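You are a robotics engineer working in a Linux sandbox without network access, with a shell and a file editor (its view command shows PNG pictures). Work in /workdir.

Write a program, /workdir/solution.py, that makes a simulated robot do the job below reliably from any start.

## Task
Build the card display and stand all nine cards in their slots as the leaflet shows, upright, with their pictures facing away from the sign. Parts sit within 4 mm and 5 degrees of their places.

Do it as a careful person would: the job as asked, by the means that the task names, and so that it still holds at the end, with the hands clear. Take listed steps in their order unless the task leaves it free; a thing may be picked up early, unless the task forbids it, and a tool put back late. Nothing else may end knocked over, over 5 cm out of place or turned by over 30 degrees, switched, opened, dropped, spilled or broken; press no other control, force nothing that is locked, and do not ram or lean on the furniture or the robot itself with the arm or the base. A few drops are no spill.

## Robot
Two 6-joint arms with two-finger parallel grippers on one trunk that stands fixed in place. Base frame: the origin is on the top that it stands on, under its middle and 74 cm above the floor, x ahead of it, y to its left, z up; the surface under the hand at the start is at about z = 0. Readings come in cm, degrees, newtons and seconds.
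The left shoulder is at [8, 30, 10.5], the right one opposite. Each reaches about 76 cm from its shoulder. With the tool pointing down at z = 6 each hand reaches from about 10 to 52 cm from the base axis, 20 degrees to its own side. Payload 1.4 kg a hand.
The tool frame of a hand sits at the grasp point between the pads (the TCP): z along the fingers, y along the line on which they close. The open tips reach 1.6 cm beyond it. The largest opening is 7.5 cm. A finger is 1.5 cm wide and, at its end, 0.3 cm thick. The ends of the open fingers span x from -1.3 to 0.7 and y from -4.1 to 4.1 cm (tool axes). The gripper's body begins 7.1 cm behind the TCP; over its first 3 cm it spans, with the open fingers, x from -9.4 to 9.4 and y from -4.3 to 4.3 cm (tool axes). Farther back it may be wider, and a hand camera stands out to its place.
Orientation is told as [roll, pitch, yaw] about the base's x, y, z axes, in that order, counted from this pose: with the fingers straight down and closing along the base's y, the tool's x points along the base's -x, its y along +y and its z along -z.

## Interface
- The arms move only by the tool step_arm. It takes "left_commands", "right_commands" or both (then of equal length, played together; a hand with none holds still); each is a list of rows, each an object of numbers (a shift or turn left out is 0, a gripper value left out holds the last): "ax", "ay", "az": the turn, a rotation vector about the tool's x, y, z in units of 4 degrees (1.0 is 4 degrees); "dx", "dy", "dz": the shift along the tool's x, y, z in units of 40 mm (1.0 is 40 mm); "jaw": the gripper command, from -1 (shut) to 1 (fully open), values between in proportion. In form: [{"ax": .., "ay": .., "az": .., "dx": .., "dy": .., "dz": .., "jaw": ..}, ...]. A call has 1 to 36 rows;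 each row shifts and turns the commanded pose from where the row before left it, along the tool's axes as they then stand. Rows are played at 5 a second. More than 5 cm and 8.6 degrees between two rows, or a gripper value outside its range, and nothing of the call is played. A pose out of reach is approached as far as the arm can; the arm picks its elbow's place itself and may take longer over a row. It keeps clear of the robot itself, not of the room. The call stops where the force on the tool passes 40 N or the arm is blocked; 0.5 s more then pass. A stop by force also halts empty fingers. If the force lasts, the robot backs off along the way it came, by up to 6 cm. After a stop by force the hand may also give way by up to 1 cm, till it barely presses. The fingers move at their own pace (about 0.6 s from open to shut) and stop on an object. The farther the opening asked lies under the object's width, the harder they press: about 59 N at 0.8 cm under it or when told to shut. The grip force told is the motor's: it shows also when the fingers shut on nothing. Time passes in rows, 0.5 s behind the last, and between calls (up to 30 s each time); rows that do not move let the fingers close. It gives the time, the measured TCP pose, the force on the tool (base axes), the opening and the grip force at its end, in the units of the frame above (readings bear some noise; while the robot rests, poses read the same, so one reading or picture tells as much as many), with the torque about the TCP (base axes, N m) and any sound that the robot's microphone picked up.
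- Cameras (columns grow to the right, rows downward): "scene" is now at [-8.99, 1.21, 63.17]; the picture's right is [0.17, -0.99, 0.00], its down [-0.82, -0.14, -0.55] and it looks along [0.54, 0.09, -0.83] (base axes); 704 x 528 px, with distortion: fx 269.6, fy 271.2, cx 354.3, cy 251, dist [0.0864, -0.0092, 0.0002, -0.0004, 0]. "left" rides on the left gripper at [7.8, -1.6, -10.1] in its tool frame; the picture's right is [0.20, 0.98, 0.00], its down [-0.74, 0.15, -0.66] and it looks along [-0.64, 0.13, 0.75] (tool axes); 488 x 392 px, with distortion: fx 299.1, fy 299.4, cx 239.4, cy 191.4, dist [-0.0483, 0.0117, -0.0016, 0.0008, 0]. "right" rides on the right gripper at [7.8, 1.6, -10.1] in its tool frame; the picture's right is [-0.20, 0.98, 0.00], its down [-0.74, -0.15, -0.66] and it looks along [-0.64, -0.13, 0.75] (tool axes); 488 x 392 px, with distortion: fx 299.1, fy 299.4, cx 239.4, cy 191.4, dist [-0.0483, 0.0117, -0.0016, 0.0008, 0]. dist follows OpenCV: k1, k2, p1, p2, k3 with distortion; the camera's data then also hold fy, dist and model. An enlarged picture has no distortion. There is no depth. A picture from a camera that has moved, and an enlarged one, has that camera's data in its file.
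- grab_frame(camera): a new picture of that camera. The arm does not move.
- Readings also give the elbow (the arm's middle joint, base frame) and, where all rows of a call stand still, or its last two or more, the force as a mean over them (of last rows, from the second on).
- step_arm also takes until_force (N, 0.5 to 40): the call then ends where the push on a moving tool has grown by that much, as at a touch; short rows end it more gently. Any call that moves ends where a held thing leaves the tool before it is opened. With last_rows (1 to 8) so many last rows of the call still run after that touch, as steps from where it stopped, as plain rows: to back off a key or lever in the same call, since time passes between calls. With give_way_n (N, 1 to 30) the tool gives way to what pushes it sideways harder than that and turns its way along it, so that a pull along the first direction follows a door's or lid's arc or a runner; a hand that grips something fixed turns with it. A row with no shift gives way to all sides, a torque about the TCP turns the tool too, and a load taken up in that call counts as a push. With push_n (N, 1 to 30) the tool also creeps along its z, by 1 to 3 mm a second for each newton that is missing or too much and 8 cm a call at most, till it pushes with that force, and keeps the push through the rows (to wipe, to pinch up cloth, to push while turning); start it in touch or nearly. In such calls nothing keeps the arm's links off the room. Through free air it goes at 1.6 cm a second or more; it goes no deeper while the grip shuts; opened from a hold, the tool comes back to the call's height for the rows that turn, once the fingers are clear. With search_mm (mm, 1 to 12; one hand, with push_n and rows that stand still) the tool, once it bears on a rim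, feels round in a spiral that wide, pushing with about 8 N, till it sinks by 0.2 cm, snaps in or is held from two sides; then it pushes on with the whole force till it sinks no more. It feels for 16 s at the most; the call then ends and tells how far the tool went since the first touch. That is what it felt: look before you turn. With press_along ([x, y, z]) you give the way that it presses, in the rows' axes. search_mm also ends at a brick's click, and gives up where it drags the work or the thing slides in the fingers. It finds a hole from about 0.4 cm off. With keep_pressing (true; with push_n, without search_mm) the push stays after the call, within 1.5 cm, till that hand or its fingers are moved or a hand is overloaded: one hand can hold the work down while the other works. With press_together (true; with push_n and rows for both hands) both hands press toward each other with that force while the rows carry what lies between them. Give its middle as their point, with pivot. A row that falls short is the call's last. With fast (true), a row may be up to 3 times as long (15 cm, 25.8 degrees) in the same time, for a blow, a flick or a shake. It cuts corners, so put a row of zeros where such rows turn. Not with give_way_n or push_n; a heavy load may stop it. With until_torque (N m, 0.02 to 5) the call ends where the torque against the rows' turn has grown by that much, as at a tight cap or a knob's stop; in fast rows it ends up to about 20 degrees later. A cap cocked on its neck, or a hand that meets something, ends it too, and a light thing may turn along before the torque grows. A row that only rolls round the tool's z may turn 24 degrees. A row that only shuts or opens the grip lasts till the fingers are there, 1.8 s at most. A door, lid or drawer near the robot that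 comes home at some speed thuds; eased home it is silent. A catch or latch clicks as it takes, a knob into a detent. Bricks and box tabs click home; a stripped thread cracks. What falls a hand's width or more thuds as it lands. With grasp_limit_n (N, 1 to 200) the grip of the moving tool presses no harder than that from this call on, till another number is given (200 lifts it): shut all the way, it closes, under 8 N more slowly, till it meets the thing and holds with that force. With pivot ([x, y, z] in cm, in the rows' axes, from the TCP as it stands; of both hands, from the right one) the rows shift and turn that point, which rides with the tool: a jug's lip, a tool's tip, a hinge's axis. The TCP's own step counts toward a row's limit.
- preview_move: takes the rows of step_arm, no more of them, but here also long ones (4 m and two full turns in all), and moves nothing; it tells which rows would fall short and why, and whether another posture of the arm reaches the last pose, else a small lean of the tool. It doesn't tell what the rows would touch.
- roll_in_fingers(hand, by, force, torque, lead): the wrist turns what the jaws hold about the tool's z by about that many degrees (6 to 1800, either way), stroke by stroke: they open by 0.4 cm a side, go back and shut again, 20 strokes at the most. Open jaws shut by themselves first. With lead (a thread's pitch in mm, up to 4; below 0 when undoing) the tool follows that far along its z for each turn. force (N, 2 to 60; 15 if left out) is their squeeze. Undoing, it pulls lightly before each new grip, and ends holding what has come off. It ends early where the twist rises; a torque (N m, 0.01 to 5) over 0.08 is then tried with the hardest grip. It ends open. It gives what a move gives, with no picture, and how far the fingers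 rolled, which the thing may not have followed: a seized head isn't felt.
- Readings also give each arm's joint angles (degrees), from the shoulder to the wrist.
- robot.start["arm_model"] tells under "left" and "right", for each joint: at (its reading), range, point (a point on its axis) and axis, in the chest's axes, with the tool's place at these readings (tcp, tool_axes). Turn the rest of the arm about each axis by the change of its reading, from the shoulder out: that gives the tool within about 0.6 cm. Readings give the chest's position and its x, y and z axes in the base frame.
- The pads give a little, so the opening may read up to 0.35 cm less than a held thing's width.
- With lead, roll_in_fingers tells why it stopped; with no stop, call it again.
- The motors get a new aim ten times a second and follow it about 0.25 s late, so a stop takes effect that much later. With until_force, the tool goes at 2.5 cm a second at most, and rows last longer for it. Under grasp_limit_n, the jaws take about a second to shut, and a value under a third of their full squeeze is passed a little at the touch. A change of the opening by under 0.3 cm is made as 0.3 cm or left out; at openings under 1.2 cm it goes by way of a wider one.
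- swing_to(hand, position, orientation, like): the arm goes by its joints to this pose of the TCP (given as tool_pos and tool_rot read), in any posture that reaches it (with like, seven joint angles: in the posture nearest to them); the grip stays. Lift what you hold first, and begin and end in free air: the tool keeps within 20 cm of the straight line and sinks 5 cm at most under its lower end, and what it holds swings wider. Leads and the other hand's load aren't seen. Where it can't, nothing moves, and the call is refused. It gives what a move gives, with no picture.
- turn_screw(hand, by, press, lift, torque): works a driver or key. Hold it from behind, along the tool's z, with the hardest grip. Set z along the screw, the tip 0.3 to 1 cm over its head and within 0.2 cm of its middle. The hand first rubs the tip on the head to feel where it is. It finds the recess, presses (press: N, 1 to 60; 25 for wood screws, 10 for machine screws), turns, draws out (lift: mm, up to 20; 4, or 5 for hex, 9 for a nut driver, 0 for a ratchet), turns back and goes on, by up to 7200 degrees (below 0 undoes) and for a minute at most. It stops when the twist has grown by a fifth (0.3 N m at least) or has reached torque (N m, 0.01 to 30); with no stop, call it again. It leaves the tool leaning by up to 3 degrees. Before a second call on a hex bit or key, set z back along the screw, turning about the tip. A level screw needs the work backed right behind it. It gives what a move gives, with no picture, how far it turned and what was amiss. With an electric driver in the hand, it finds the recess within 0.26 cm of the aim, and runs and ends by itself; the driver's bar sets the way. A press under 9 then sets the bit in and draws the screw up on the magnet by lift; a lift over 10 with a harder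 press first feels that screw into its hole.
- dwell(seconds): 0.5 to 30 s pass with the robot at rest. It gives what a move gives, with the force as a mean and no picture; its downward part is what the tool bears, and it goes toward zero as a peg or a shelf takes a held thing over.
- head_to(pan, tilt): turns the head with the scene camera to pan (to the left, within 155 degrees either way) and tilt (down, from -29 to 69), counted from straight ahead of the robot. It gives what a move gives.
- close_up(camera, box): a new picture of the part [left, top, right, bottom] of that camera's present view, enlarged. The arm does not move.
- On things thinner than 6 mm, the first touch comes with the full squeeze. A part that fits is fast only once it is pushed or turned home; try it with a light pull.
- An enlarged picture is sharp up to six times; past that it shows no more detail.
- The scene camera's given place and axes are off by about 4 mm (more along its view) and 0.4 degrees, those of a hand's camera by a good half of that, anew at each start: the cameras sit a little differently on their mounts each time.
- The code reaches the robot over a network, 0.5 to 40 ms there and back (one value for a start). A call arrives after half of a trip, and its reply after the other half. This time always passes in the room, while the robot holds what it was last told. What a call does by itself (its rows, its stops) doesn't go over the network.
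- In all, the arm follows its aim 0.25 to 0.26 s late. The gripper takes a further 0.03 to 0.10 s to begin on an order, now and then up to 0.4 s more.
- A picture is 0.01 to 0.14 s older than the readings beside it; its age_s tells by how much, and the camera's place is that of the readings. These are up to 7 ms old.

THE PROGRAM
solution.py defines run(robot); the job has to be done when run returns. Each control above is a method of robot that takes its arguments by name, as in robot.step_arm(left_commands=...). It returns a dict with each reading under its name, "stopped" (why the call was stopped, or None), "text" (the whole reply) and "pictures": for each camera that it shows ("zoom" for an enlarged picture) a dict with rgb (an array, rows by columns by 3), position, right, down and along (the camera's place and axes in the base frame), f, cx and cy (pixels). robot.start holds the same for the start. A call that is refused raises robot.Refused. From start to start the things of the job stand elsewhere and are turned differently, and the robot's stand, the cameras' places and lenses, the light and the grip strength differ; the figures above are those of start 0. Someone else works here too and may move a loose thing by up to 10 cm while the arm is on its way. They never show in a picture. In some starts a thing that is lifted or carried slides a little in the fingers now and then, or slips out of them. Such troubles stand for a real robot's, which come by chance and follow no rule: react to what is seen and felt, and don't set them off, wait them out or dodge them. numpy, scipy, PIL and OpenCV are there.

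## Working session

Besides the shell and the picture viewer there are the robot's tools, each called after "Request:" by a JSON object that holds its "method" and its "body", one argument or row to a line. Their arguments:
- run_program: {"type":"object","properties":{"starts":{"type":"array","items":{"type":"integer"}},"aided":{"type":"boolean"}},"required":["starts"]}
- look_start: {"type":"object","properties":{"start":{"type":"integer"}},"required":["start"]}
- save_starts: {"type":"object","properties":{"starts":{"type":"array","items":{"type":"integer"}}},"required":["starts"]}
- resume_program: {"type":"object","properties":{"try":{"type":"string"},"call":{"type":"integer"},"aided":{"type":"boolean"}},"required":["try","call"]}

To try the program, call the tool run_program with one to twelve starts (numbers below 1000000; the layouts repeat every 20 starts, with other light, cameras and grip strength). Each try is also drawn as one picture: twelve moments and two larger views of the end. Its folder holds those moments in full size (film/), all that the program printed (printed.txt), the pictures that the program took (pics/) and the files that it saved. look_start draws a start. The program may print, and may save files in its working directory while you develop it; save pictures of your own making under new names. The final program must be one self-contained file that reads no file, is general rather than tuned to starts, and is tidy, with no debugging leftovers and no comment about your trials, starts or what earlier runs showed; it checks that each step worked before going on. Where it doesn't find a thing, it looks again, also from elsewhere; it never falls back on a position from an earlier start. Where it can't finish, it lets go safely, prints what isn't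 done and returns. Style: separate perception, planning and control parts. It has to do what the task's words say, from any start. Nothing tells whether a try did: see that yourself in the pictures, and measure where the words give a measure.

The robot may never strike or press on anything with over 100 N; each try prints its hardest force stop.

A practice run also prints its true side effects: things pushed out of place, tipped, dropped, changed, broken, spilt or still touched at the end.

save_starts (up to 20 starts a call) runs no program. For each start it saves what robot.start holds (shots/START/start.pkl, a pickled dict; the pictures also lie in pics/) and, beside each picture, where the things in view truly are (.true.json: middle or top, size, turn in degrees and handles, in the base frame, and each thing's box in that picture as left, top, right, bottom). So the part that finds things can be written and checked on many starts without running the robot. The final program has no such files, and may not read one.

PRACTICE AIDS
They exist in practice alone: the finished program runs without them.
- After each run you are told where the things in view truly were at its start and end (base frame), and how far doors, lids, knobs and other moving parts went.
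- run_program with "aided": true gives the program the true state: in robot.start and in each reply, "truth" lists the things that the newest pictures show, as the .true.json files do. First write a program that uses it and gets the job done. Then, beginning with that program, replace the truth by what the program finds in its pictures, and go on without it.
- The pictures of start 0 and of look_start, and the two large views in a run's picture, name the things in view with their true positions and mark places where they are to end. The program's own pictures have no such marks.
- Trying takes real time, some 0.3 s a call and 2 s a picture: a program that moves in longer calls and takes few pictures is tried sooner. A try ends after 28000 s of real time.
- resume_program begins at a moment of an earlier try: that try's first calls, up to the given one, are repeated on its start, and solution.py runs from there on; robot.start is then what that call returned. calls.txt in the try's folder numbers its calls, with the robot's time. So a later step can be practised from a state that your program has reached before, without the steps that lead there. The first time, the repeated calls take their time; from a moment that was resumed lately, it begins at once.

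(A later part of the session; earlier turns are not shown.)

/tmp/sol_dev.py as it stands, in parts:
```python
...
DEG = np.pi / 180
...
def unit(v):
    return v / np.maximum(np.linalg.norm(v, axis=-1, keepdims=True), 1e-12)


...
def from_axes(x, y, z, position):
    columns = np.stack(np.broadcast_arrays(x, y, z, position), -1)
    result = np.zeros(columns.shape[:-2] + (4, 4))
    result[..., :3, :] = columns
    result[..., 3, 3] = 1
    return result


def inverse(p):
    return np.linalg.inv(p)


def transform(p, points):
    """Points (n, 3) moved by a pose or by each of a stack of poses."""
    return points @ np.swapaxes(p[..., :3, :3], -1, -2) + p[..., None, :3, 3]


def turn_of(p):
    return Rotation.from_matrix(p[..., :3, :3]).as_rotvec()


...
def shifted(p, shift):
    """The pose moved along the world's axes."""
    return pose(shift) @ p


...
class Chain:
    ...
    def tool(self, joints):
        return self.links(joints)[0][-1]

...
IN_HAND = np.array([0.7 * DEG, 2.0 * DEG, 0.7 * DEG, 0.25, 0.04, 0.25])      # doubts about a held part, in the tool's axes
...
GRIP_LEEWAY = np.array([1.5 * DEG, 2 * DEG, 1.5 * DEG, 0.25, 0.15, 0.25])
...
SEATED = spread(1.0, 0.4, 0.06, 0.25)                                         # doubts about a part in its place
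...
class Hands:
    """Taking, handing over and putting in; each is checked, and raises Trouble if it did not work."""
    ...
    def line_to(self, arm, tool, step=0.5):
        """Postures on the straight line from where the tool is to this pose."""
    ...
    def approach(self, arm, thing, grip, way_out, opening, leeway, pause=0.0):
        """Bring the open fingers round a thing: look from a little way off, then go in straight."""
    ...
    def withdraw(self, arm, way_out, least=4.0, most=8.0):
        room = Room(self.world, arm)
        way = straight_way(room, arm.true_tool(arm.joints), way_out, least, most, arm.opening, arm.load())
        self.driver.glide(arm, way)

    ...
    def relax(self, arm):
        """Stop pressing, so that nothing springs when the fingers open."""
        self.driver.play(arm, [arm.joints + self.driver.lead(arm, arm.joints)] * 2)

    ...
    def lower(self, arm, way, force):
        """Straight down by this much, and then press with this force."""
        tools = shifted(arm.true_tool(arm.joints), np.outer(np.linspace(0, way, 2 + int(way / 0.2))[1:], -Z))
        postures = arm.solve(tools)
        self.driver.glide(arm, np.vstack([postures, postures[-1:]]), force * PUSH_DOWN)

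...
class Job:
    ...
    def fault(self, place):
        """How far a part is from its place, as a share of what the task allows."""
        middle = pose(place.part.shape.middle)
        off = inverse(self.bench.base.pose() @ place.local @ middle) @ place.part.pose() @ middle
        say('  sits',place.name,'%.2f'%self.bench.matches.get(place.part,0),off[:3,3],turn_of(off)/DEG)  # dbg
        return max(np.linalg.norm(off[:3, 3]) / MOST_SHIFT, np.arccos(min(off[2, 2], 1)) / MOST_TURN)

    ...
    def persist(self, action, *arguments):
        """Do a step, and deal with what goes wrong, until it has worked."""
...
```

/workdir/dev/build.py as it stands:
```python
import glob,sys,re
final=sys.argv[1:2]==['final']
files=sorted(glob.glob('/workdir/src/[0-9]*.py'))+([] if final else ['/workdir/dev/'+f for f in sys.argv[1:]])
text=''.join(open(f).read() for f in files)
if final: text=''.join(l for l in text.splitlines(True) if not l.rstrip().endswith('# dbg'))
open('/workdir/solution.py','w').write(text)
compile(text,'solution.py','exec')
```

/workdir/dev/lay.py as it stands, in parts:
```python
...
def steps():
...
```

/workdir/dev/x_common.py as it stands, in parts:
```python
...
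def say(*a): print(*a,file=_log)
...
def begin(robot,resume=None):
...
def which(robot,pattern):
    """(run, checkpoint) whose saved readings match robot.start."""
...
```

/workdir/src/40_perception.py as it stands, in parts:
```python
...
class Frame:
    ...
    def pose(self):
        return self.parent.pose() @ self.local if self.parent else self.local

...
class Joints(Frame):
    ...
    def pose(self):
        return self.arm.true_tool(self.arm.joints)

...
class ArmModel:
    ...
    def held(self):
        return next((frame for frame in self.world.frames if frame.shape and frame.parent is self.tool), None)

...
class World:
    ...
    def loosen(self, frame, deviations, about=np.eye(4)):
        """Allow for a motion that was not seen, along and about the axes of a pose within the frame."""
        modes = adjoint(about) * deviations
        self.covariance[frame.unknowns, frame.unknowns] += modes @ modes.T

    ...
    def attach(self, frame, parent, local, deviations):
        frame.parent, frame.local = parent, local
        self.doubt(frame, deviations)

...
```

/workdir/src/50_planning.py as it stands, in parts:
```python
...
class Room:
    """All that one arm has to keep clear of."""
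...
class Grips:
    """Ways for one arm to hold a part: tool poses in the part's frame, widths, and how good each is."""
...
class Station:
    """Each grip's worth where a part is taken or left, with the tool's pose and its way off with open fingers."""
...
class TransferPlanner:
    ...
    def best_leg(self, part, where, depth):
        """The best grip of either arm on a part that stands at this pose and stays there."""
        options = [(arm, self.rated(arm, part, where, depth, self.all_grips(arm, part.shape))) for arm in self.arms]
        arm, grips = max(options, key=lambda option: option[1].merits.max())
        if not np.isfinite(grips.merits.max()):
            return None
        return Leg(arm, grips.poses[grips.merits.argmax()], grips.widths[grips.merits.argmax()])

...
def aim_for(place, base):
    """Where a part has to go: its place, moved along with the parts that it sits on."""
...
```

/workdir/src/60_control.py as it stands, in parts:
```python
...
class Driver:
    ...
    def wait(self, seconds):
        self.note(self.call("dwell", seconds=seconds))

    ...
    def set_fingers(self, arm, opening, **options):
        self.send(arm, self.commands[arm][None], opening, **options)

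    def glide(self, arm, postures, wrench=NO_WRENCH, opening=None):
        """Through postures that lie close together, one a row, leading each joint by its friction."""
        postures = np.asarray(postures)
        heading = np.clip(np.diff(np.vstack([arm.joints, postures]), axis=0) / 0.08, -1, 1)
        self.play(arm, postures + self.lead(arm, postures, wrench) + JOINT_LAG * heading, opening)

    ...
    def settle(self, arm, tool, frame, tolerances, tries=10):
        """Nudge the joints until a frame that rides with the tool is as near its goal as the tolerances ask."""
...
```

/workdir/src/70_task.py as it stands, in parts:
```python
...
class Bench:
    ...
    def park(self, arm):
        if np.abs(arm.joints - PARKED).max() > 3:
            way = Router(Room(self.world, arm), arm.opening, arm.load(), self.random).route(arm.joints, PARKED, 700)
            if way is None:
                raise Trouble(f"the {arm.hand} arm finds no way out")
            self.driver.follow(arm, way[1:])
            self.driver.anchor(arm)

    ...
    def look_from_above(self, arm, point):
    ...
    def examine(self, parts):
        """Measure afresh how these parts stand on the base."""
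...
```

```bash
cd /workdir; cat src/50_planning.py
```

```text
# ======================================================================================
# Planning
# ======================================================================================

LEVERS = np.array([1.0, 1.0, 0.8, 0.5, 0.4, 0.3])     # about how many cm a degree of each joint sweeps
TRUNK = balls((0, 0, 0), (-4, 0, 60), 16, 5.5)
TRAVEL_GAP, LEAST_GAP, LEAST_SLACK = 1.3, 0.15, 1.5

# Gaps to the leaflet, and what they count as. It is known less exactly than the rest, so more room is
# kept where there is some; where there is none, the room that the arms' models allow in excess is given up.
LEAFLET_GAPS = (-20.0, -0.8, 0.1, 0.9, 2.0, 200.0), (-19.0, 0.13, 0.25, 0.55, 1.3, 199.0)


class Room:
    """All that one arm has to keep clear of."""

    def __init__(self, world, arm, ignore=(), other_arm=True):
        self.arm = arm
        things = [thing for thing in world.things() if thing not in ignore and arm.tool not in thing.lineage()]
        self.poses, self.halves = world.boxes(things)
        self.of_leaflet = np.repeat([t.name == "leaflet" for t in things], [len(t.shape.boxes) for t in things]) > 0
        feet = [balls(each.chain.foot * (1, 1, 0.3), each.chain.foot, 2, 6.0) for each in world.arms.values()]
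        self.rounds = np.vstack([TRUNK] + feet)
        for each in world.arms.values():
            if each is not arm and other_arm:
                self.add_arm(each, each.joints, each.opening)

    def add_arm(self, arm, joints, opening):
        centres, radii = arm.balls(joints, opening)
        count = sum(map(len, arm.links))
        keep = (np.arange(len(radii)) < count) | (np.arange(len(radii)) % 2 == 0)
        rows = np.concatenate([centres, np.broadcast_to(radii[:, None] + 1.2, centres.shape[:-1] + (1,))], -1)
        self.rounds = np.vstack([self.rounds, rows[..., keep, :].reshape(-1, 4)])

    def distances(self, centres, radii, rounds=True):
        """How far each ball is from the nearest thing, or from the table top."""
        points = centres.reshape(-1, 3).astype(np.float32)
        result, to_leaflet = points[:, 2].copy(), np.zeros(len(points), np.float32)
        to_box = inverse(self.poses).astype(np.float32)
        turns, shifts = to_box[:, :3, :3].transpose(2, 1, 0).reshape(3, -1), to_box[:, :3, 3].T.ravel()
        halves, middles = self.halves.T.ravel().astype(np.float32), self.rounds[:, :3].T.astype(np.float32)
        for first in range(0, len(points), 2000):
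            some, nearest = points[first:first + 2000], result[first:first + 2000]
            beyond = np.maximum(np.abs(some @ turns + shifts) - halves, 0).reshape(len(some), 3, -1)
            squares = np.einsum("nik,nik->nk", beyond, beyond)
            to_leaflet[first:first + 2000] = np.sqrt(squares[:, self.of_leaflet].min(1, initial=1e4))
            squares[:, self.of_leaflet] = 1e4
            np.minimum(nearest, np.sqrt(squares.min(1, initial=1e4)), out=nearest)
            if rounds:
                squares = (some * some).sum(1)[:, None] - 2 * some @ middles + (middles * middles).sum(0)
                np.minimum(nearest, (np.sqrt(np.abs(squares)) - self.rounds[:, 3].astype(np.float32)).min(1), out=nearest)
        gaps, leaflet_gaps = (each.reshape(centres.shape[:-1]) - radii for each in (result, to_leaflet))
        return np.minimum(gaps, np.interp(leaflet_gaps, *LEAFLET_GAPS))

    def gaps(self, joints, opening, load=None):
        """The arm's least distance from everything in each posture, with the part that it carries."""
        if not len(joints):
            return np.zeros(0)
        centres, radii = self.arm.balls(joints, opening)
        upper = len(self.arm.links[0])
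        hand = sum(map(len, self.arm.links[:3]))
        radii = radii + np.where(np.arange(len(radii)) < hand, 0.6, 0.0)
        if load is not None:
            centres = np.concatenate([centres, transform(self.arm.true_tool(joints), load)], -2)
            radii = np.r_[radii, np.full(len(load), 0.15)]
        folded = np.linalg.norm(centres[:, hand:, None] - centres[:, None, :upper], axis=-1).min(-1)
        return np.minimum.reduce([self.distances(centres[:, upper:], radii[upper:]).min(-1),
                                  self.distances(centres[:, :upper], radii[:upper], rounds=False).min(-1),
                                  (folded - radii[hand:] - radii[0]).min(-1)])


def close_to_home(arm, postures):
    """Walls are not modelled, so the hand goes no farther out than the work itself makes it."""
    tools = arm.true_tool(postures)
    return np.linalg.norm(tools[..., :2, 3] - arm.chain.foot[:2], axis=-1) < 56


def joint_line(a, b, step):
    return line(a, b, 2 + int(np.linalg.norm((b - a) * LEVERS) / step))


class Router:
    """Finds a way through the room from one posture to another."""

    def __init__(self, room, opening, load, random):
        self.room, self.opening, self.load, self.random = room, opening, load, random

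    def reach(self, a, b):
        """The last free posture on the line from a to b. The gap asked for narrows towards the way's ends."""
        postures = joint_line(a, b, 1.2)
        from_ends = np.linalg.norm((postures[:, None] - self.ends) * LEVERS, axis=-1)
        wanted = np.minimum(np.interp(from_ends, (10, 16), (0.75, TRAVEL_GAP)), self.end_gaps - 0.1 + 0.12 * from_ends).min(1)
        for first in range(1, len(postures), 12):
            some = slice(first, first + 12)
            fine = ((self.room.gaps(postures[some], self.opening, self.load) > wanted[some])
                    & (self.room.arm.slack(postures[some]) > self.least_slack))
            if not fine.all():
                return postures[max(first + fine.argmin() - 2, 0)]
        return b

    def free(self, a, b):
        return self.reach(a, b) is b

    def route(self, start, goal, tries):
        self.set_ends(start, goal)
        if self.free(start, goal):
            return [start, goal]
        out, back = self.escape(start), self.escape(goal)
        way = self.connect(out[-1], back[-1], tries)
        return way and out[:-1] + way + back[-2::-1]

    def set_ends(self, start, goal):
        self.ends = np.array([start, goal])
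        self.end_gaps = self.room.gaps(self.ends, self.opening, self.load)
        self.least_slack = min(self.room.arm.slack(self.ends).min() - 1, 0.0)

    def escape(self, posture):
        """Moves out of a tight place, each to where there is the most room: short ones, or long ones in the pads' plane."""
        way, arm, random = [posture], self.room.arm, self.random
        shares = np.arange(1, 13)[:, None, None] / 12
        for _ in range(6):
            gap = self.room.gaps(way[-1][None], self.opening, self.load)[0]
            if gap > TRAVEL_GAP:
                break
            steps = unit(random.standard_normal((80, 6))) / LEVERS * random.uniform(1, 4, (80, 1))
            slides = pose(shares * random.normal(0, 7, (200, 3)) * (1, 0, 1), shares * random.normal(0, 0.2, (200, 1)) * Y)
            moves = np.concatenate([way[-1] + shares * steps, arm.solve(arm.true_tool(way[-1]) @ slides)], 1)
            moves = moves[:, (arm.slack(moves).min(0) > min(arm.slack(way[-1]) - 0.5, 1.0))
                          & (np.abs(moves[-1] - way[-1]).max(1) < 50)]
            for index in (11, 5, 2, 8, 0, 1, 3, 4, 6, 7, 9, 10):
                least = gap + 0.03 if index == 11 else min(gap - 0.05, 0.75)
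                moves = moves[:, self.room.gaps(moves[index], self.opening, self.load) > least]
            if moves.size:
                lengths = np.linalg.norm((moves[-1] - way[-1]) * LEVERS, axis=1)
                best = np.argmax(np.minimum(self.room.gaps(moves[-1], self.opening, self.load), 2.5) - 0.02 * lengths)
                way += list(moves[3::4, best] if lengths[best] > 4 else moves[-1:, best])
        return way

    def connect(self, start, goal, tries):
        self.set_ends(start, goal)
        if self.free(start, goal):
            return [start, goal]
        trees, arm = [[(start, None)], [(goal, None)]], self.room.arm
        for attempt in range(tries):
            grown, other = trees[attempt % 2], trees[1 - attempt % 2]
            middle = grown[self.random.integers(len(grown))][0] if attempt % 4 < 2 else (start + goal) / 2
            scatter = self.random.uniform(5, 20 + attempt / 15) * self.random.standard_normal(6) / np.sqrt(LEVERS)
            aim = np.clip(middle + scatter - np.abs(scatter[1]) * np.eye(6)[1], TRUE_LOW + 5, TRUE_HIGH - 5)
            if arm.slack(aim) > 0 and close_to_home(arm, aim):
                reached = self.grow(grown, aim)
                if reached is not None and self.grow(other, reached) is reached:
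                    halves = [self.branch(tree) for tree in trees]
                    return self.shortened(halves[0][::-1] + halves[1][1:])
        return None

    def grow(self, tree, aim):
        nearest = np.linalg.norm((np.array([posture for posture, _ in tree]) - aim) * LEVERS, axis=1).argmin()
        reached = self.reach(tree[nearest][0], aim)
        if reached is not aim and np.linalg.norm((reached - tree[nearest][0]) * LEVERS) < 2:
            return None
        tree.append((reached, nearest))
        return reached

    @staticmethod
    def branch(tree):
        postures, index = [], len(tree) - 1
        while index is not None:
            posture, index = tree[index]
            postures.append(posture)
        return postures

    def shortened(self, way):
        for _ in range(3):
            index = 1
            while index < len(way) - 1:
                before, corner, after = way[index - 1:index + 2]
                if self.free(before, after):
                    del way[index]
                    continue
                pulled = corner + self.random.uniform(0.2, 0.6, 6) * ((before + after) / 2 - corner)
                if self.free(before, pulled) and self.free(pulled, after):
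                    way[index] = pulled
                index += 1
        return way


FINGER_ROOM = 2.0          # how much wider than a part the fingers open
PAD_POINTS = np.array([(x, 0, z) for x in (-0.5, 0.4) for z in (1.3, 0.7, 0.0, -0.7)])
MOUTH_GAP = 0.45           # how far over its mouth a part is aimed before it goes in
TILTS = np.array([0, -7, 7, -14, 14]) * DEG       # a part that lies loose rolls into line with the pads


def finger_opening(width):
    return min(width + FINGER_ROOM, OPEN)


def box_distances(points, poses, halves):
    """How far each point is from the nearest of these boxes."""
    local = np.einsum("kij,...j->...ki", inverse(poses)[:, :3, :3], points) + inverse(poses)[:, :3, 3]
    return np.linalg.norm(np.maximum(np.abs(local) - halves, 0), axis=-1).min(-1)


class Grips:
    """Ways for one arm to hold a part: tool poses in the part's frame, widths, and how good each is."""

    def __init__(self, poses, widths, merits):
        self.poses, self.widths, self.merits = poses, widths, merits

    @classmethod
    def of(cls, arm, shape, poses, widths):
        """Those whose pads lie well on the part while the gripper's body keeps off it."""
        body = arm.links[-1]
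        gaps = (box_distances(transform(poses, body[:, :3]), shape.boxes, shape.halves) - body[:, 3]).min(1)
        overlap = (box_distances(transform(poses, PAD_POINTS), shape.boxes, shape.halves) < 0.02).mean(1)
        twist = shape.weight * np.linalg.norm(np.cross(poses[:, :3, 3] - shape.middle, poses[:, :3, 1]), axis=1) / 100
        return cls(poses, widths, -0.6 * (1 - overlap) - (twist / 0.14) ** 2)[(gaps > 0.7) & (overlap > 0.3)]

    def __len__(self):
        return len(self.poses)

    def __getitem__(self, index):
        return Grips(self.poses[index], self.widths[index], self.merits[index])


class Station:
    """Each grip's worth where a part is taken or left, with the tool's pose and its way off with open fingers."""

    def __init__(self, room, shape, where, depth, grips):
        arm, count = room.arm, len(grips)
        tilts = TILTS if depth == 0 else TILTS[:1]
        rolled = pose(shape.middle, np.outer(tilts, shape.long_axis)) @ pose(-shape.middle)
        turns = (rolled[:, None] @ shape.turns).reshape(-1, 4, 4)
        tools = (where @ turns[:, None] @ grips.poses).reshape(-1, 4, 4)
        widths, rise = np.tile(grips.widths, len(turns)), (depth + MOUTH_GAP) * Z
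        slack = np.minimum(*(arm.slack(arm.solve(each)) for each in (tools, shifted(tools, rise))))
        ranks = np.argsort(np.argsort(-np.minimum(slack, 30).reshape(-1, count), 0), 0).ravel()
        gaps, exits = np.full(len(tools), -9.0), np.zeros((len(tools), 3))
        for width in np.unique(widths):
            chosen = np.flatnonzero((slack > LEAST_SLACK) & (ranks < 12) & (widths == width))
            gaps[chosen], exits[chosen] = self.clearances(room, tools[chosen], width, rise)
        merits = np.where(gaps > LEAST_GAP, -0.4 / np.maximum(gaps, 0.1) - 3.0 / np.clip(slack, 1, 15), -np.inf)
        merits -= np.repeat((tilts / TILTS.max()) ** 2, len(shape.turns) * count)
        best = merits.reshape(-1, count).argmax(0) * count + np.arange(count)
        self.merits, self.tools, self.exits = merits[best], tools[best], exits[best]

    @staticmethod
    def clearances(room, tools, width, rise):
        arm, opening = room.arm, finger_opening(width)
        gaps, exits = room.gaps(arm.solve(tools), opening), np.zeros((len(tools), 3))
        for share in (0.0, 0.5, 1.0):
            free = gaps > LEAST_GAP
            gaps[free] = np.minimum(gaps[free], room.gaps(arm.solve(shifted(tools[free], share * rise)), width))
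        back, best = -tools[:, :3, 2], np.full(len(tools), -9.0)
        for way in (back, unit(back + Z), unit(back * (1, 1, 0.1)), unit(back * (1, 1, 0) + 3 * Z)):
            postures = [arm.solve(shifted(tools, length * way)) for length in (2, 4)]
            open_to_try = np.flatnonzero((gaps > LEAST_GAP) & (best < 0.8) & (arm.slack(postures[1]) > LEAST_SLACK))
            rating = np.minimum(*(room.gaps(each[open_to_try], opening) for each in postures))
            better = rating > best[open_to_try] + 0.1
            exits[open_to_try[better]], best[open_to_try[better]] = way[open_to_try[better]], rating[better]
        return np.minimum(gaps, best + 0.1), exits


def straight_way(room, tool, direction, least, most, opening, load=None):
    """Postures along a straight line: this far at least, and on while there is room."""
    lengths = np.linspace(0, most, 2 + int(most / 0.5))
    postures = room.arm.solve(shifted(tool, np.outer(lengths, direction)))
    slack = room.arm.slack(postures)
    gaps = room.gaps(postures, opening, load)
    fine = (slack > 0.5) & ((lengths <= least + 0.01) | (gaps > np.minimum(np.maximum.accumulate(gaps), 1.0) - 0.05))
    return postures[:max(1, int(np.cumprod(fine).sum()))]


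class GripperSpace:
    """How far each point near a gripper is from it, so that two grips on one part are quickly compared."""
    LOW, HIGH, CELL = np.array([-18.0, -10, -30]), np.array([16.0, 10, 8]), 0.5

    def __init__(self, arm, opening):
        wrist = balls((-4.4, 0, -20), (-4.4, 0, -24), 2, 6.0)
        self.balls = np.vstack([arm.links[-1], finger_balls(opening), wrist])
        axes = [np.arange(low, high, self.CELL, dtype=np.float32) for low, high in zip(self.LOW, self.HIGH)]
        self.field = np.full([len(axis) for axis in axes], 9, np.float32)
        for *centre, radius in self.balls.astype(np.float32):
            x, y, z = np.ix_(*((axis - at) ** 2 for axis, at in zip(axes, centre)))
            np.minimum(self.field, np.sqrt(x + y + z) - radius, out=self.field)

    def gaps(self, poses, other, other_poses):
        """The gap between the grippers for each pair of tool poses."""
        result = np.zeros((len(poses), len(other_poses)))
        points = transform(other_poses, other.balls[:, :3]).astype(np.float32)
        for row, to_tool in zip(result, inverse(poses).astype(np.float32)):
            cells = np.rint((points @ to_tool[:3, :3].T + (to_tool[:3, 3] - self.LOW)) / self.CELL).astype(int)
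            cells = np.clip(cells, 0, np.array(self.field.shape) - 1)
            row[:] = (self.field[cells[..., 0], cells[..., 1], cells[..., 2]] - other.balls[:, 3]).min(1)
        return result


MEETING_LOW, MEETING_HIGH = np.array([18.0, -22, 16]), np.array([48.0, 22, 46])
HANDOVER_COST, FAILURE_COST, MOST_GRIPS = 1.3, 1.6, 130


class Leg:
    """One arm's share in moving a part: its grip, and the part's pose when it takes over from the other arm."""

    def __init__(self, arm, grip, width):
        self.arm, self.grip, self.width, self.meeting = arm, grip, width, None


class TransferPlanner:
    """Chooses the grips, and the handovers between them, that get a part from where it is to where it belongs."""

    def __init__(self, world, random):
        self.world, self.random = world, random
        self.arms = list(world.arms.values())
        self.spaces, self.grips = {}, {}
        self.failures = []      # legs in which something went wrong, each with its part

    def space(self, arm, width):
        if (arm, width) not in self.spaces:
            self.spaces[arm, width] = GripperSpace(arm, finger_opening(width))
        return self.spaces[arm, width]

    def all_grips(self, arm, shape):
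        if (arm, shape) not in self.grips:
            self.grips[arm, shape] = Grips.of(arm, shape, shape.grips, shape.widths)
        return self.grips[arm, shape]

    def rated(self, arm, part, where, depth, grips):
        room = Room(self.world, arm, [part], other_arm=False)
        merits = Station(room, part.shape, where, depth, grips).merits if len(grips) else 0.0
        for failed, leg in self.failures:
            if failed is part and leg.arm is arm:
                shifts, turns = size_of(inverse(leg.grip) @ grips.poses)
                merits = merits - FAILURE_COST * np.exp(-(shifts / 2.5) ** 2 - (turns / (20 * DEG)) ** 2)
        return Grips(grips.poses, grips.widths, grips.merits + merits)

    def best_leg(self, part, where, depth):
        """The best grip of either arm on a part that stands at this pose and stays there."""
        options = [(arm, self.rated(arm, part, where, depth, self.all_grips(arm, part.shape))) for arm in self.arms]
        arm, grips = max(options, key=lambda option: option[1].merits.max())
        if not np.isfinite(grips.merits.max()):
            return None
        return Leg(arm, grips.poses[grips.merits.argmax()], grips.widths[grips.merits.argmax()])

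    def some(self, grips):
        """The better grips, with chance in the choice so that they differ."""
        order = np.argsort(-grips.merits - self.random.uniform(0, 1, len(grips)))[:MOST_GRIPS]
        return grips[order[np.isfinite(grips.merits[order])]]

    def plan(self, part, where, depth):
        """The legs of the best way found, with its merit."""
        shape, options, starts, ends = part.shape, [], {}, {}
        for arm in self.arms:
            grips = self.all_grips(arm, shape)
            ends[arm] = self.rated(arm, part, where, depth, grips)
            if part.parent not in self.world.tools():
                starts[arm] = self.rated(arm, part, part.pose(), part.depth, grips)
                direct = Grips(grips.poses, grips.widths, starts[arm].merits + ends[arm].merits - grips.merits)
            elif part.parent is arm.tool:
                starts[arm] = Grips(inverse(part.local)[None], np.array([part.width]), np.zeros(1))
                direct = self.rated(arm, part, where, depth, starts[arm])
            else:
                continue
            best = direct.merits.argmax()
            options.append((direct.merits[best], [Leg(arm, direct.poses[best], direct.widths[best])]))
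        merit, legs = max(options, key=lambda option: option[0])
        stages = {arm: [self.some(grips)] for arm, grips in starts.items() if np.isfinite(grips.merits).any()}
        for count in (1, 2, 3):
            for first, before in stages.items():
                arms = [self.arms[(self.arms.index(first) + k) % 2] for k in range(count + 1)]
                if count > 1:
                    before.append(self.some(self.between(arms[-2], shape, before[-1], arms[-3])))
                bound = before[0].merits.max() + ends[arms[-1]].merits.max(initial=-np.inf) - count * HANDOVER_COST
                if bound > merit:
                    found = self.chain(part, arms, before + [self.some(ends[arms[-1]])], merit)
                    merit, legs = found or (merit, legs)
        return merit, legs if np.isfinite(merit) else None

    def between(self, arm, shape, before, giver):
        """Grips that may serve on the way, rated by the room that they leave to the giver's."""
        grips = self.all_grips(arm, shape)
        grips = grips[self.random.permutation(len(grips))[:3 * MOST_GRIPS]]
        fits = self.pairings(giver, before[:20], arm, grips)
        return Grips(grips.poses, grips.widths, np.where(np.isfinite(fits).any(0), grips.merits, -np.inf))

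    def pairings(self, giver, given, taker, taken):
        """The merit of each handover from one of these grips to one of those."""
        gaps = np.zeros((len(given), len(taken)))
        for width, other_width in itertools.product(np.unique(given.widths), np.unique(taken.widths)):
            rows, columns = np.flatnonzero(given.widths == width), np.flatnonzero(taken.widths == other_width)
            gaps[np.ix_(rows, columns)] = self.space(giver, width).gaps(
                given.poses[rows], self.space(taker, other_width), taken.poses[columns])
        return np.where(gaps > 0.8, -0.5 / np.clip(gaps, 0.8, 3.0) - HANDOVER_COST, -np.inf)

    def chain(self, part, arms, stages, floor):
        """The best run of grips, one from each stage, for whose handovers the arms can meet."""
        if not all(map(len, stages)):
            return None
        tables = [self.pairings(arms[k], stages[k], arms[k + 1], stages[k + 1]) for k in range(len(arms) - 1)]
        for _ in range(12):
            totals, choices = stages[0].merits, []
            for table, stage in zip(tables, stages[1:]):
                choices.append((totals[:, None] + table).argmax(0))
                totals = (totals[:, None] + table).max(0) + stage.merits
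            if totals.max() <= floor:
                return None
            picks = [totals.argmax()]
            for choice in choices[::-1]:
                picks.insert(0, choice[picks[0]])
            legs = [Leg(arm, stage.poses[k], stage.widths[k]) for arm, stage, k in zip(arms, stages, picks)]
            for k, (giver, taker) in enumerate(zip(legs, legs[1:])):
                taker.meeting = self.meeting(part, giver, taker)
                if taker.meeting is None:
                    alike = [np.abs(stage.poses[:, :3, :3] - leg.grip[:3, :3]).max((1, 2)) < 0.3
                             for stage, leg in ((stages[k], giver), (stages[k + 1], taker))]
                    tables[k][np.ix_(*alike)] = -np.inf
                    break
            else:
                return totals.max(), legs
        return None

    def meeting(self, part, giver, taker, tries=25000):
        """A pose of the part in the air at which both arms reach their grips with room to spare."""
        poses = pose(self.random.uniform(MEETING_LOW, MEETING_HIGH, (tries, 3)),
                     Rotation.random(tries, self.random).as_rotvec()) @ pose(-part.shape.middle)
        merits = np.zeros(tries)
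        for back, leg in itertools.product((0, 5), (giver, taker)):
            slack = leg.arm.slack(leg.arm.solve(poses @ leg.grip @ pose(-back * Z)))
            poses, merits = poses[slack > 5], (merits - 1 / np.clip(slack, 1, 20))[slack > 5]
        merits -= 0.003 * poses[:, 2, 3]
        for where in poses[np.argsort(-merits)[:60]]:
            if all(self.has_room(part, where, *legs) for legs in ((giver, taker), (taker, giver))):
                return where
        return None

    def has_room(self, part, where, leg, other_leg):
        arm, other = leg.arm, other_leg.arm
        room, opening = Room(self.world, arm, [part], other_arm=False), finger_opening(leg.width)
        postures = arm.solve(where @ leg.grip @ pose(np.outer((0, -5), Z)))
        if room.gaps(postures, opening, transform(inverse(leg.grip), part.shape.skin)).min() < 2.5:
            return False
        (centres, radii), (others, other_radii) = (arm.balls(postures, opening),
                                                   other.balls(other.solve(where @ other_leg.grip), opening))
        links = sum(map(len, arm.links[:3]))
        gaps = np.linalg.norm(centres[:, :links, None] - others, axis=-1) - radii[:links, None] - other_radii
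        return gaps.min() > 2.5 and box_distances(transform(inverse(where), centres[0, :links]), part.shape.boxes,
                                                  part.shape.halves).min() > 6.5


def aim_for(place, base):
    """Where a part has to go: its place, moved along with the parts that it sits on."""
    nominal = base.pose() @ place.local
    wanted = transform(nominal, place.ends)
    actual = np.array([point if support is None else
                       transform(support.part.pose() @ inverse(base.pose() @ support.local), point[None])[0]
                       for point, support in zip(wanted, place.supports)])
    turn = np.cross(unit(wanted[1] - wanted[0]), unit(actual[1] - actual[0]))
    return pose(actual.mean(0), turn) @ pose(-wanted.mean(0)) @ nominal


def next_aim(misses, capture):
    """Where a part most likely goes in, given where it did not and how far off it may be."""
    grid = np.stack(np.meshgrid(*[np.linspace(-3, 3, 31)] * 2, indexing="ij"), -1)
    chance = (1 + np.sum(grid ** 2, -1) / 1.5) ** -3.0
    for miss in misses:
        chance *= 1 - 0.8 * np.exp(-np.sum((grid - miss / capture) ** 4, -1))
    return grid.reshape(-1, 2)[ndimage.gaussian_filter(chance, 3.0).argmax()] * capture


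def viewpoints(room, target, distances, random, count, ceiling=0.0):
    """Free postures from which the arm's camera has the target in the open part of its picture."""
    arm, tries = room.arm, 30000
    rise, around = np.arcsin(random.uniform(0.2, 1, tries)), random.uniform(0, 2 * np.pi, tries)
    back = np.c_[np.cos(rise) * np.cos(around), np.cos(rise) * np.sin(around), np.sin(rise)]
    right = unit(np.cross(back, random.standard_normal((tries, 3))))
    cameras = from_axes(right, np.cross(right, back), -back, target + back * random.uniform(*distances, (tries, 1)))
    cameras = cameras @ pose(turn=np.c_[random.uniform(-24, -10, tries), random.uniform(-12, 12, tries),
                                        np.zeros(tries)] * DEG)
    postures = arm.solve(cameras @ inverse(arm.camera.local))
    postures = postures[arm.slack(postures) > 6]
    postures = postures[close_to_home(arm, postures)]
    centres, radii = arm.balls(postures, arm.opening)
    upper = len(arm.links[0])
    lowest = (centres[:, upper:, 2] - radii[upper:]).min(1)
    postures = postures[(lowest > ceiling) & ((postures[:, 1] < 15) | (ceiling == 0))][:4 * count]
    return postures[room.gaps(postures, arm.opening) > 2.0][:count]


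def gain_of_view(world, arm, posture, things, matter, points=None):
    """How much surer a picture of these points from this posture would make us of what matters (rows of unknowns)."""
    now, moved = arm.read, np.abs(posture - arm.joints).max() > 0.1
    arm.read = arm.reading(posture)
    samples = Samples(world, Sight(arm, points), things, 9.0)
    rates = samples.rates(world) if len(samples.rows) > 8 else np.zeros((0, len(world.covariance)))
    arm.read = now
    if not len(rates):
        return 0.0
    rates = np.linalg.qr(rates * np.sqrt(samples.trust() / 2)[:, None], mode="r")
    covariance = world.covariance.copy()
    if moved:
        covariance[arm.tool.unknowns], covariance[:, arm.tool.unknowns] = 0, 0
        covariance[arm.tool.unknowns, arm.tool.unknowns] = np.diag(JOINT_PLAY ** 2)
    cross = matter @ covariance @ rates.T
    before = np.eye(len(matter)) + matter @ covariance @ matter.T
    after = before - cross @ np.linalg.solve(np.eye(len(rates)) + rates @ covariance @ rates.T, cross.T)
    return 0.5 * (np.linalg.slogdet(before)[1] - np.linalg.slogdet(after)[1])
```

```bash
cd /workdir/dev; cat > x_c.py <<'EOF'

def run(robot):
    import traceback
    b=begin(robot,which(robot,'041*')); j=b.job; h=j.hands; w=b.world; d=b.driver
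    def things():
        t=LAST.get('truth',[]); return t.get('things',[]) if isinstance(t,dict) else t
    def state(place):
        t=[x for x in things() if x['name'].startswith(place.name.split()[0])]
        if not t: return '?'
        aim=aim_for(place,b.base); y=transform(inverse(aim),np.array([t[0]['centre']]))[0,1]
        return '0' if t[0]['tilt']==0 else '%+d'%(t[0]['tilt']*np.sign(y))
    def states(): return ' '.join(state(p) for p in j.places[8:] if p.part)
    def stroke(arm,place,grip,t,side):
        aim=aim_for(place,b.base); y=t+side*(arm.opening/2-0.12)
        def now(): return (inverse(aim)@arm.tool.pose())[1,3]
        n=0
        for n in range(3):
            if side*(y-now())<0.08 and n: break
            ps=h.line_to(arm,aim@pose(y*Y)@grip,0.15)
            d.glide(arm,ps)
        o=inverse(aim)@arm.tool.pose()@inverse(grip)
        return '%.2f(%d,z%.1f)'%(now()-side*(arm.opening/2-0.12),n,o[2,3])
    try:
        for place in j.places[8:]:
            if not place.part: continue
            part=place.part
            b.examine([part]); j.fault(place)
            aim=aim_for(place,b.base)
            leg=j.planner.best_leg(part,aim,place.depth); arm=leg.arm
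            say('leg',arm.hand,leg.grip[:3,3],leg.grip[:3,2])
            st=Station(Room(w,arm,[part],other_arm=False),part.shape,aim,place.depth,Grips(leg.grip[None],np.array([leg.width]),np.zeros(1)))
            y0=(inverse(aim)@part.pose()@leg.grip)[1,3]
            h.approach(arm,part,inverse(part.pose())@aim@pose(0.6*y0*Y)@leg.grip,st.exits[0],2.0,GRIP_LEEWAY)
            say('E around',place.name,arm.opening,states())
            for t in (0.2,0.0,0.1,0.3,0.4,-0.1,0.2,0.1,0.3,0.2):
                a=stroke(arm,place,leg.grip,-0.55,-1); s1=state(place)
                c=stroke(arm,place,leg.grip,t,1); s2=state(place)
                d.glide(arm,h.line_to(arm,aim@pose(0.2*Y)@leg.grip,0.2)); s3=state(place)
                say('E t',t,a,s1,c,s2,'->',s3,'|',states())
            h.withdraw(arm,st.exits[0]); say('E off',states())
            w.attach(part,b.base,inverse(b.base.pose())@aim,SEATED*(2,1,1,1,1,1))
        let_go=Hands.let_go
        def let(self,arm,place,way_out):
            part,base=arm.held(),b.base; grip=inverse(part.local)
            grip=pose(grip[:3,3]*(1,0,1))@from_axes(unit(grip[:3,0]*(1,0,1)),unit(grip[:3,1]*(0,1,0)),unit(grip[:3,2]*(1,0,1)),np.zeros(3))
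            say('E before release',states())
            d.set_fingers(arm,0.0,grasp_limit_n=2)
            place.part,part.depth=part,place.depth
            w.attach(part,base,inverse(base.pose())@aim_for(place,base),SEATED*(2,1,1,1,1,1))
            d.set_fingers(arm,2.0); say('E released',states())
            a=stroke(arm,place,grip,-0.55,-1); s1=state(place)
            c=stroke(arm,place,grip,0.2,1); s2=state(place)
            d.glide(arm,h.line_to(arm,aim_for(place,base)@pose(0.2*Y)@grip,0.2))
            say('E new',place.name,a,s1,c,s2,'|',states())
            self.withdraw(arm,way_out); say('E off',states())
        Hands.let_go=let
        for step in j.steps[-2:]:
            for place in sorted(step,key=lambda p:-p.local[0,3]):
                j.persist(j.fill,place)
        b.park(b.right); b.look_from_above(b.right,b.base.pose()[:2,3]); d.wait(1); say('E end',states())
    except Exception: say(traceback.format_exc()); print(traceback.format_exc()[-300:])
EOF
python3 build.py x_common.py x_c.py; for s in 21 22 34; do ls ../runs/041_start$s | grep cp_fill | sed 's/cp_fill//; s/.pkl//' | sort -n | head -12 | tr '\n' ' '; echo; done
```

```text
155 212 243 284 413 448 481 553 597 639 674 854 
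145 215 245 293 395 430 463 532 573 634 677 785 
170 233 268 309 362 407 441 506 547 628 674 749 
```

Request:
{"method": "resume_program", "body": {
  "try": "041_start21",
  "call": 674,
  "aided": true
}}

```text
start 21: the program ran to its end; ended at 2340 s after 479 calls; force stops 0; side effects: none; picture: runs/042_start21/film.png
truly, at the start (base frame, cm): display base middle [43.4, -8.4, 2.5], turned 133.0 degrees; stepped side middle [22.6, 22.3, 6.2], turned 135.0 degrees; sign post middle [10.3, 9.4, 10.5], turned 135.0 degrees; stepped side middle [19.7, 25.1, 6.2], turned 135.0 degrees; sign post middle [10.5, 15.6, 10.5], turned 135.0 degrees; display sign middle [61.3, -20.8, 2.8], turned -138.0 degrees; card shelf middle [74.3, -35.0, 1.3], turned -138.0 degrees; red tree card middle [24.7, 15.1, 5.0], turned 135.0 degrees; blue star card middle [29.1, 7.0, 5.0], turned 135.0 degrees; yellow bauble card middle [17.1, 7.5, 5.0], turned 135.0 degrees; card shelf middle [69.8, -30.1, 1.3], turned -138.0 degrees; green heart card middle [36.7, 14.6, 5.0], turned 135.0 degrees; pink snowman card middle [28.6, 18.9, 5.0], turned 135.0 degrees; purple wreath card middle [32.9, 10.8, 5.0], turned 135.0 degrees; card shelf middle [65.4, -25.2, 1.3], turned -138.0 degrees; orange gift card middle [25.2, 3.2, 5.0], turned 135.0 degrees
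truly, at the end (base frame, cm): display base middle [39.9, -14.5, 2.5], turned 54.0 degrees; stepped side middle [48.4, -5.8, 6.3], turned 54.0 degrees; sign post middle [38.6, -3.0, 12.2], turned 38.0 degrees; stepped side middle [34.2, -25.2, 6.3], turned 54.0 degrees; sign post middle [28.5, -16.7, 12.2], turned 98.0 degrees; display sign middle [33.3, -9.7, 21.9], turned 54.0 degrees; card shelf middle [37.7, -12.8, 10.8], turned -126.0 degrees; red tree card middle [40.6, -24.1, 8.7], turned 54.0 degrees; blue star card middle [45.0, -18.1, 8.7], turned 54.0 degrees; yellow bauble card middle [48.9, -11.9, 8.6], turned 54.0 degrees; card shelf middle [41.3, -15.4, 7.8], turned -126.0 degrees; green heart card middle [36.7, -21.1, 11.6], turned 54.0 degrees; pink snowman card middle [41.3, -15.4, 11.7], turned 54.0 degrees; purple wreath card middle [46.0, -9.9, 11.6], turned 54.0 degrees; card shelf middle [44.9, -18.1, 4.8], turned -126.0 degrees; orange gift card middle [33.4, -18.7, 14.7], turned 54.0 degrees
```

```bash
cd /workdir; grep -e '^E' -e leg -e TROUBLE -e Error -e sits runs/042_start21/log.txt | cut -c1-150; tail -5 runs/042_start21/log.txt
```

```text
  sits red card 1.00 [-0.02 -0.49 -0.14] [6.56 0.15 0.16]
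leg right [-1.2  0.   7.3] [ 0.74  0.   -0.67]
E around red card 1.91 -6 -6 -6
E t 0.2 -0.36(2,z0.0) -6 0.19(1,z0.0) +1 -> -4 | -4 -6 -6
E t 0.0 -0.53(1,z0.0) -6 -0.05(2,z0.1) 0 -> 0 | 0 -6 -6
E t 0.1 -0.42(2,z-0.0) -6 0.10(1,z0.2) 0 -> 0 | 0 -6 -6
E t 0.3 -0.40(2,z0.2) -6 0.31(1,z0.1) +3 -> +3 | +3 -6 -6
E t 0.4 -0.49(1,z0.1) -5 0.33(2,z0.2) +2 -> +2 | +2 -6 -6
E t -0.1 -0.54(1,z0.1) -6 -0.15(1,z0.1) 0 -> 0 | 0 -6 -6
E t 0.2 -0.48(1,z0.1) -6 0.18(1,z0.2) +1 -> 0 | 0 -6 -6
E t 0.1 -0.56(1,z0.2) -6 0.20(1,z0.2) +1 -> 0 | 0 -6 -6
E t 0.3 -0.45(2,z0.1) -6 0.40(1,z0.1) +4 -> +4 | +4 -6 -6
E t 0.2 -0.51(1,z0.0) -5 0.21(2,z-0.0) +2 -> +2 | +2 -6 -6
E off +2 -6 -6
  sits blue card 0.94 [ 0.1  -0.46 -0.16] [6.6  0.39 0.2 ]
leg right [0.  0.  7.3] [ 0.5   0.   -0.87]
E around blue card 1.91 +2 -6 -6
E t 0.2 -0.73(1,z0.1) -7 0.08(2,z-0.1) 0 -> 0 | 0 0 -6
E t 0.0 -0.62(1,z0.1) -6 -0.08(2,z-0.3) 0 -> 0 | 0 0 -6
E t 0.1 -0.63(1,z0.0) -6 -0.14(2,z-0.2) 0 -> 0 | 0 0 -6
E t 0.3 -0.64(1,z-0.1) -6 0.12(2,z-0.2) 0 -> 0 | 0 0 -6
E t 0.4 -0.54(1,z-0.1) -6 0.38(1,z-0.4) +3 -> +3 | 0 +3 -6
E t -0.1 -0.61(1,z-0.1) -6 -0.10(1,z-0.2) 0 -> 0 | 0 0 -6
E t 0.2 -0.50(1,z0.0) -6 0.23(1,z-0.3) +1 -> 0 | 0 0 -6
E t 0.1 -0.55(2,z-0.1) -6 0.06(1,z-0.4) 0 -> 0 | 0 0 -6
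E t 0.3 -0.50(1,z-0.0) -6 0.36(1,z-0.3) +3 -> +3 | 0 +3 -6
E t 0.2 -0.47(2,z0.0) -5 0.28(1,z-0.4) +2 -> +2 | 0 +2 -6
E off 0 +2 -6
  sits yellow card 0.81 [ 0.04 -0.49 -0.13] [6.48 0.32 0.07]
leg right [0.  0.  7.3] [ 0.5   0.   -0.87]
E around yellow card 1.91 0 +2 -6
E t 0.2 -0.37(2,z-0.3) -6 0.20(1,z-0.7) +1 -> 0 | 0 +2 0
E t 0.0 -0.48(1,z-0.1) -6 0.12(1,z-0.5) 0 -> 0 | 0 +2 0
E t 0.1 -0.36(2,z-0.2) -6 0.31(1,z-0.5) +3 -> +3 | 0 +2 +3
E t 0.3 -0.30(2,z0.1) -4 0.47(1,z-0.4) +5 -> +5 | 0 +2 +5
E t 0.4 -0.22(2,z-0.2) -3 0.68(1,z-0.4) +7 -> +6 | 0 0 +6
E t -0.1 -0.12(2,z0.0) 0 0.13(1,z-0.4) 0 -> 0 | 0 0 0
E t 0.2 -0.20(2,z0.0) +1 0.44(1,z-0.4) +6 -> +6 | 0 0 +6
E t 0.1 -0.18(2,z-0.1) +1 0.36(1,z-0.5) +6 -> +6 | 0 0 +6
E t 0.3 -0.31(2,z-0.2) -3 0.48(1,z-0.3) +4 -> +4 | 0 0 +4
E t 0.2 -0.16(2,z-0.1) +2 0.37(1,z-0.3) +6 -> +6 | 0 0 +6
E off 0 0 +6
E before release 0 0 +6
E released 0 0 +6 +3
E new purple card -0.37(2,z0.1) -6 -0.01(2,z0.0) 0 | 0 0 +6 -5
E off 0 0 +6 -4
E before release 0 0 +6 -5
E released 0 0 +6 0 -5
E new pink card -0.52(1,z-0.1) -6 0.20(1,z-0.0) +2 | 0 0 +6 +2 -6
E off 0 0 +6 +2 -6
E before release 0 0 +6 0 -6
E released 0 0 +6 +2 0 -6
E new green card -0.45(2,z-0.2) -5 0.16(2,z-0.0) +3 | 0 0 +6 +3 0 -6
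E off 0 0 +6 +3 0 -6
E before release 0 0 +6 +3 0 -6
E released 0 0 +6 +3 0 -6 ?
E new black card -0.45(2,z-0.0) ? 0.08(2,z-0.2) ? | 0 0 +6 +3 0 -6 ?
E off 0 0 +6 +3 0 -6 ?
E before release 0 0 +6 +4 0 -6 ?
E released 0 0 +6 +4 0 -6 ? ?
E new teal card -0.44(2,z0.1) ? 0.13(1,z0.2) ? | 0 0 +6 +4 0 -6 ? ?
E off 0 0 +6 +4 0 -6 ? ?
E before release 0 0 +6 +4 0 -6 ? ?
E released 0 0 +6 +4 0 -6 +3 ? ?
E new orange card -0.56(1,z-0.2) -6 -0.09(2,z0.1) 0 | 0 0 +6 +5 0 -6 0 ? ?
E off 0 0 +6 +5 0 -6 0 ? ?
E end 0 0 +6 +5 0 -6 0 ? ?
E new orange card -0.56(1,z-0.2) -6 -0.09(2,z0.1) 0 | 0 0 +6 +5 0 -6 0 ? ?
E off 0 0 +6 +5 0 -6 0 ? ?
checkpoint fill1148 1148
  [1152] look right z1.0 base 526/0.67 white tray 19/0.92 teal card 46/0.72 orange card 45/0.75
E end 0 0 +6 +5 0 -6 0 ? ?
```

```bash
cd /workdir/dev; cat > x_c.py <<'EOF'

def run(robot):
    import traceback
    b=begin(robot,which(robot,'041*')); j=b.job; h=j.hands; w=b.world; d=b.driver
    def things():
        t=LAST.get('truth',[]); return t.get('things',[]) if isinstance(t,dict) else t
    def state(place):
        t=[x for x in things() if x['name'].startswith(place.name.split()[0])]
        if not t: return '?'
        aim=aim_for(place,b.base); y=transform(inverse(aim),np.array([t[0]['centre']]))[0,1]
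        return '0' if t[0]['tilt']==0 else '%+d'%(t[0]['tilt']*np.sign(y))
    def states(): return ' '.join(state(p) for p in j.places[8:] if p.part)
    TOL=np.array([1.5*DEG,4*DEG,3*DEG,0.5,0.05,0.3])
    def stages(arm,place,ws):
        out=[]
        for o in ws:
            d.set_fingers(arm,o); out.append('%.2f:%s'%(arm.opening,state(place)))
        return ' '.join(out)
    try:
        rnd=np.random.default_rng(0)
        for place in j.places[8:]:
            if not place.part: continue
            place.lean=np.eye(4)
            part=place.part
            b.examine([part]); j.fault(place)
            aim=aim_for(place,b.base)
            leg=j.planner.best_leg(part,aim,place.depth); arm=leg.arm; grip=leg.grip
            say('leg',arm.hand,leg.grip[:3,3],leg.grip[:3,2])
            st=Station(Room(w,arm,[part],other_arm=False),part.shape,aim,place.depth,Grips(leg.grip[None],np.array([leg.width]),np.zeros(1)))
            h.approach(arm,part,inverse(part.pose())@aim@leg.grip,st.exits[0],2.8,GRIP_LEEWAY)
            aim=aim_for(place,b.base)
            def now():
                o=inverse(aim)@arm.tool.pose(); return 'y%.2f z%.2f r%.1f'%(o[1,3],o[2,3]-grip[2,3],turn_of(o@inverse(grip))[0]/DEG)
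            say('E around',place.name,arm.opening,states())
            for rep in range(6):
                s0=state(place); side=0 if s0 in '0?' else -np.sign(int(s0))
                tool=aim@pose(0.1*side*Y)@grip
                ok=d.settle(arm,tool,aim@pose((grip[0,3],0,grip[2,3])),TOL,6)
                d.set_fingers(arm,2.8,grasp_limit_n=2)
                say('E fix',s0,ok,now(),stages(arm,place,(1.2,0.4,0.72,1.04,2.8)),'|',states())
                d.set_fingers(arm,0.0,grasp_limit_n=200)
                w.attach(part,arm.tool,inverse(grip),np.zeros(6)); w.loosen(part,IN_HAND,grip); part.width=leg.width
                d.glide(arm,h.line_to(arm,shifted(aim@grip,0.8*Z),0.3))
                h.lower(arm,0.5,0); h.lower(arm,0.5,0); h.lower(arm,0.1,4.0); h.relax(arm)
                n0=now(); s0=state(place)
                d.set_fingers(arm,0.0,grasp_limit_n=2); n1=now(); s1=state(place)
                w.attach(part,b.base,inverse(b.base.pose())@aim,SEATED)
                ok='-'
                if rep%2:
                    tool=shifted(aim@grip,(arm.tool.pose()[2,3]-(aim@grip)[2,3]-0.05)*Z)
                    ok=d.settle(arm,tool,aim@pose((grip[0,3],0,grip[2,3])),TOL,4)
                say('E rel',n0,s0,n1,s1,ok,now(),state(place),'->',stages(arm,place,(0.4,0.72,1.04,2.8)),'|',states())
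                if state(place)=='0':
                    d.glide(arm,h.line_to(arm,aim@pose(rnd.choice((-1.9,1.9))*Y)@grip,0.25))
                    d.glide(arm,h.line_to(arm,aim@grip,0.4))
            h.withdraw(arm,st.exits[0]); say('E off',states())
    except Exception: say(traceback.format_exc()); print(traceback.format_exc()[-300:])
EOF
python3 build.py x_common.py x_c.py
```

```text
(no output)
```

Request:
{"method": "resume_program", "body": {
  "try": "041_start21",
  "call": 674,
  "aided": true
}}

```text
start 21: the program ran to its end; ended at 1842 s after 395 calls; force stops 0; side effects: none; picture: runs/043_start21/film.png
truly, at the start (base frame, cm): display base middle [43.4, -8.4, 2.5], turned 133.0 degrees; stepped side middle [22.6, 22.3, 6.2], turned 135.0 degrees; sign post middle [10.3, 9.4, 10.5], turned 135.0 degrees; stepped side middle [19.7, 25.1, 6.2], turned 135.0 degrees; sign post middle [10.5, 15.6, 10.5], turned 135.0 degrees; display sign middle [61.3, -20.8, 2.8], turned -138.0 degrees; card shelf middle [74.3, -35.0, 1.3], turned -138.0 degrees; red tree card middle [24.7, 15.1, 5.0], turned 135.0 degrees; blue star card middle [29.1, 7.0, 5.0], turned 135.0 degrees; yellow bauble card middle [17.1, 7.5, 5.0], turned 135.0 degrees; card shelf middle [69.8, -30.1, 1.3], turned -138.0 degrees; green heart card middle [36.7, 14.6, 5.0], turned 135.0 degrees; pink snowman card middle [28.6, 18.9, 5.0], turned 135.0 degrees; purple wreath card middle [32.9, 10.8, 5.0], turned 135.0 degrees; card shelf middle [65.4, -25.2, 1.3], turned -138.0 degrees; orange gift card middle [25.2, 3.2, 5.0], turned 135.0 degrees
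truly, at the end (base frame, cm): display base middle [39.9, -14.5, 2.5], turned 54.0 degrees; stepped side middle [48.4, -5.8, 6.3], turned 54.0 degrees; sign post middle [38.7, -3.2, 12.2], turned 38.0 degrees; stepped side middle [34.2, -25.2, 6.3], turned 54.0 degrees; sign post middle [28.7, -16.9, 12.2], turned 97.0 degrees; display sign middle [33.7, -10.0, 21.9], turned 54.0 degrees; card shelf middle [37.7, -12.9, 10.8], turned -126.0 degrees; red tree card middle [41.1, -24.3, 8.6], turned 54.0 degrees; blue star card middle [44.7, -17.9, 8.6], turned 54.0 degrees; yellow bauble card middle [49.0, -12.3, 8.7], turned 54.0 degrees; card shelf middle [41.3, -15.5, 7.8], turned -126.0 degrees; green heart card middle [36.5, 15.1, 5.0], turned 135.0 degrees; pink snowman card middle [28.3, 19.4, 5.0], turned 135.0 degrees; purple wreath card middle [32.7, 11.3, 5.0], turned 135.0 degrees; card shelf middle [44.9, -18.2, 4.8], turned -126.0 degrees; orange gift card middle [25.1, 3.6, 5.0], turned 135.0 degrees
```

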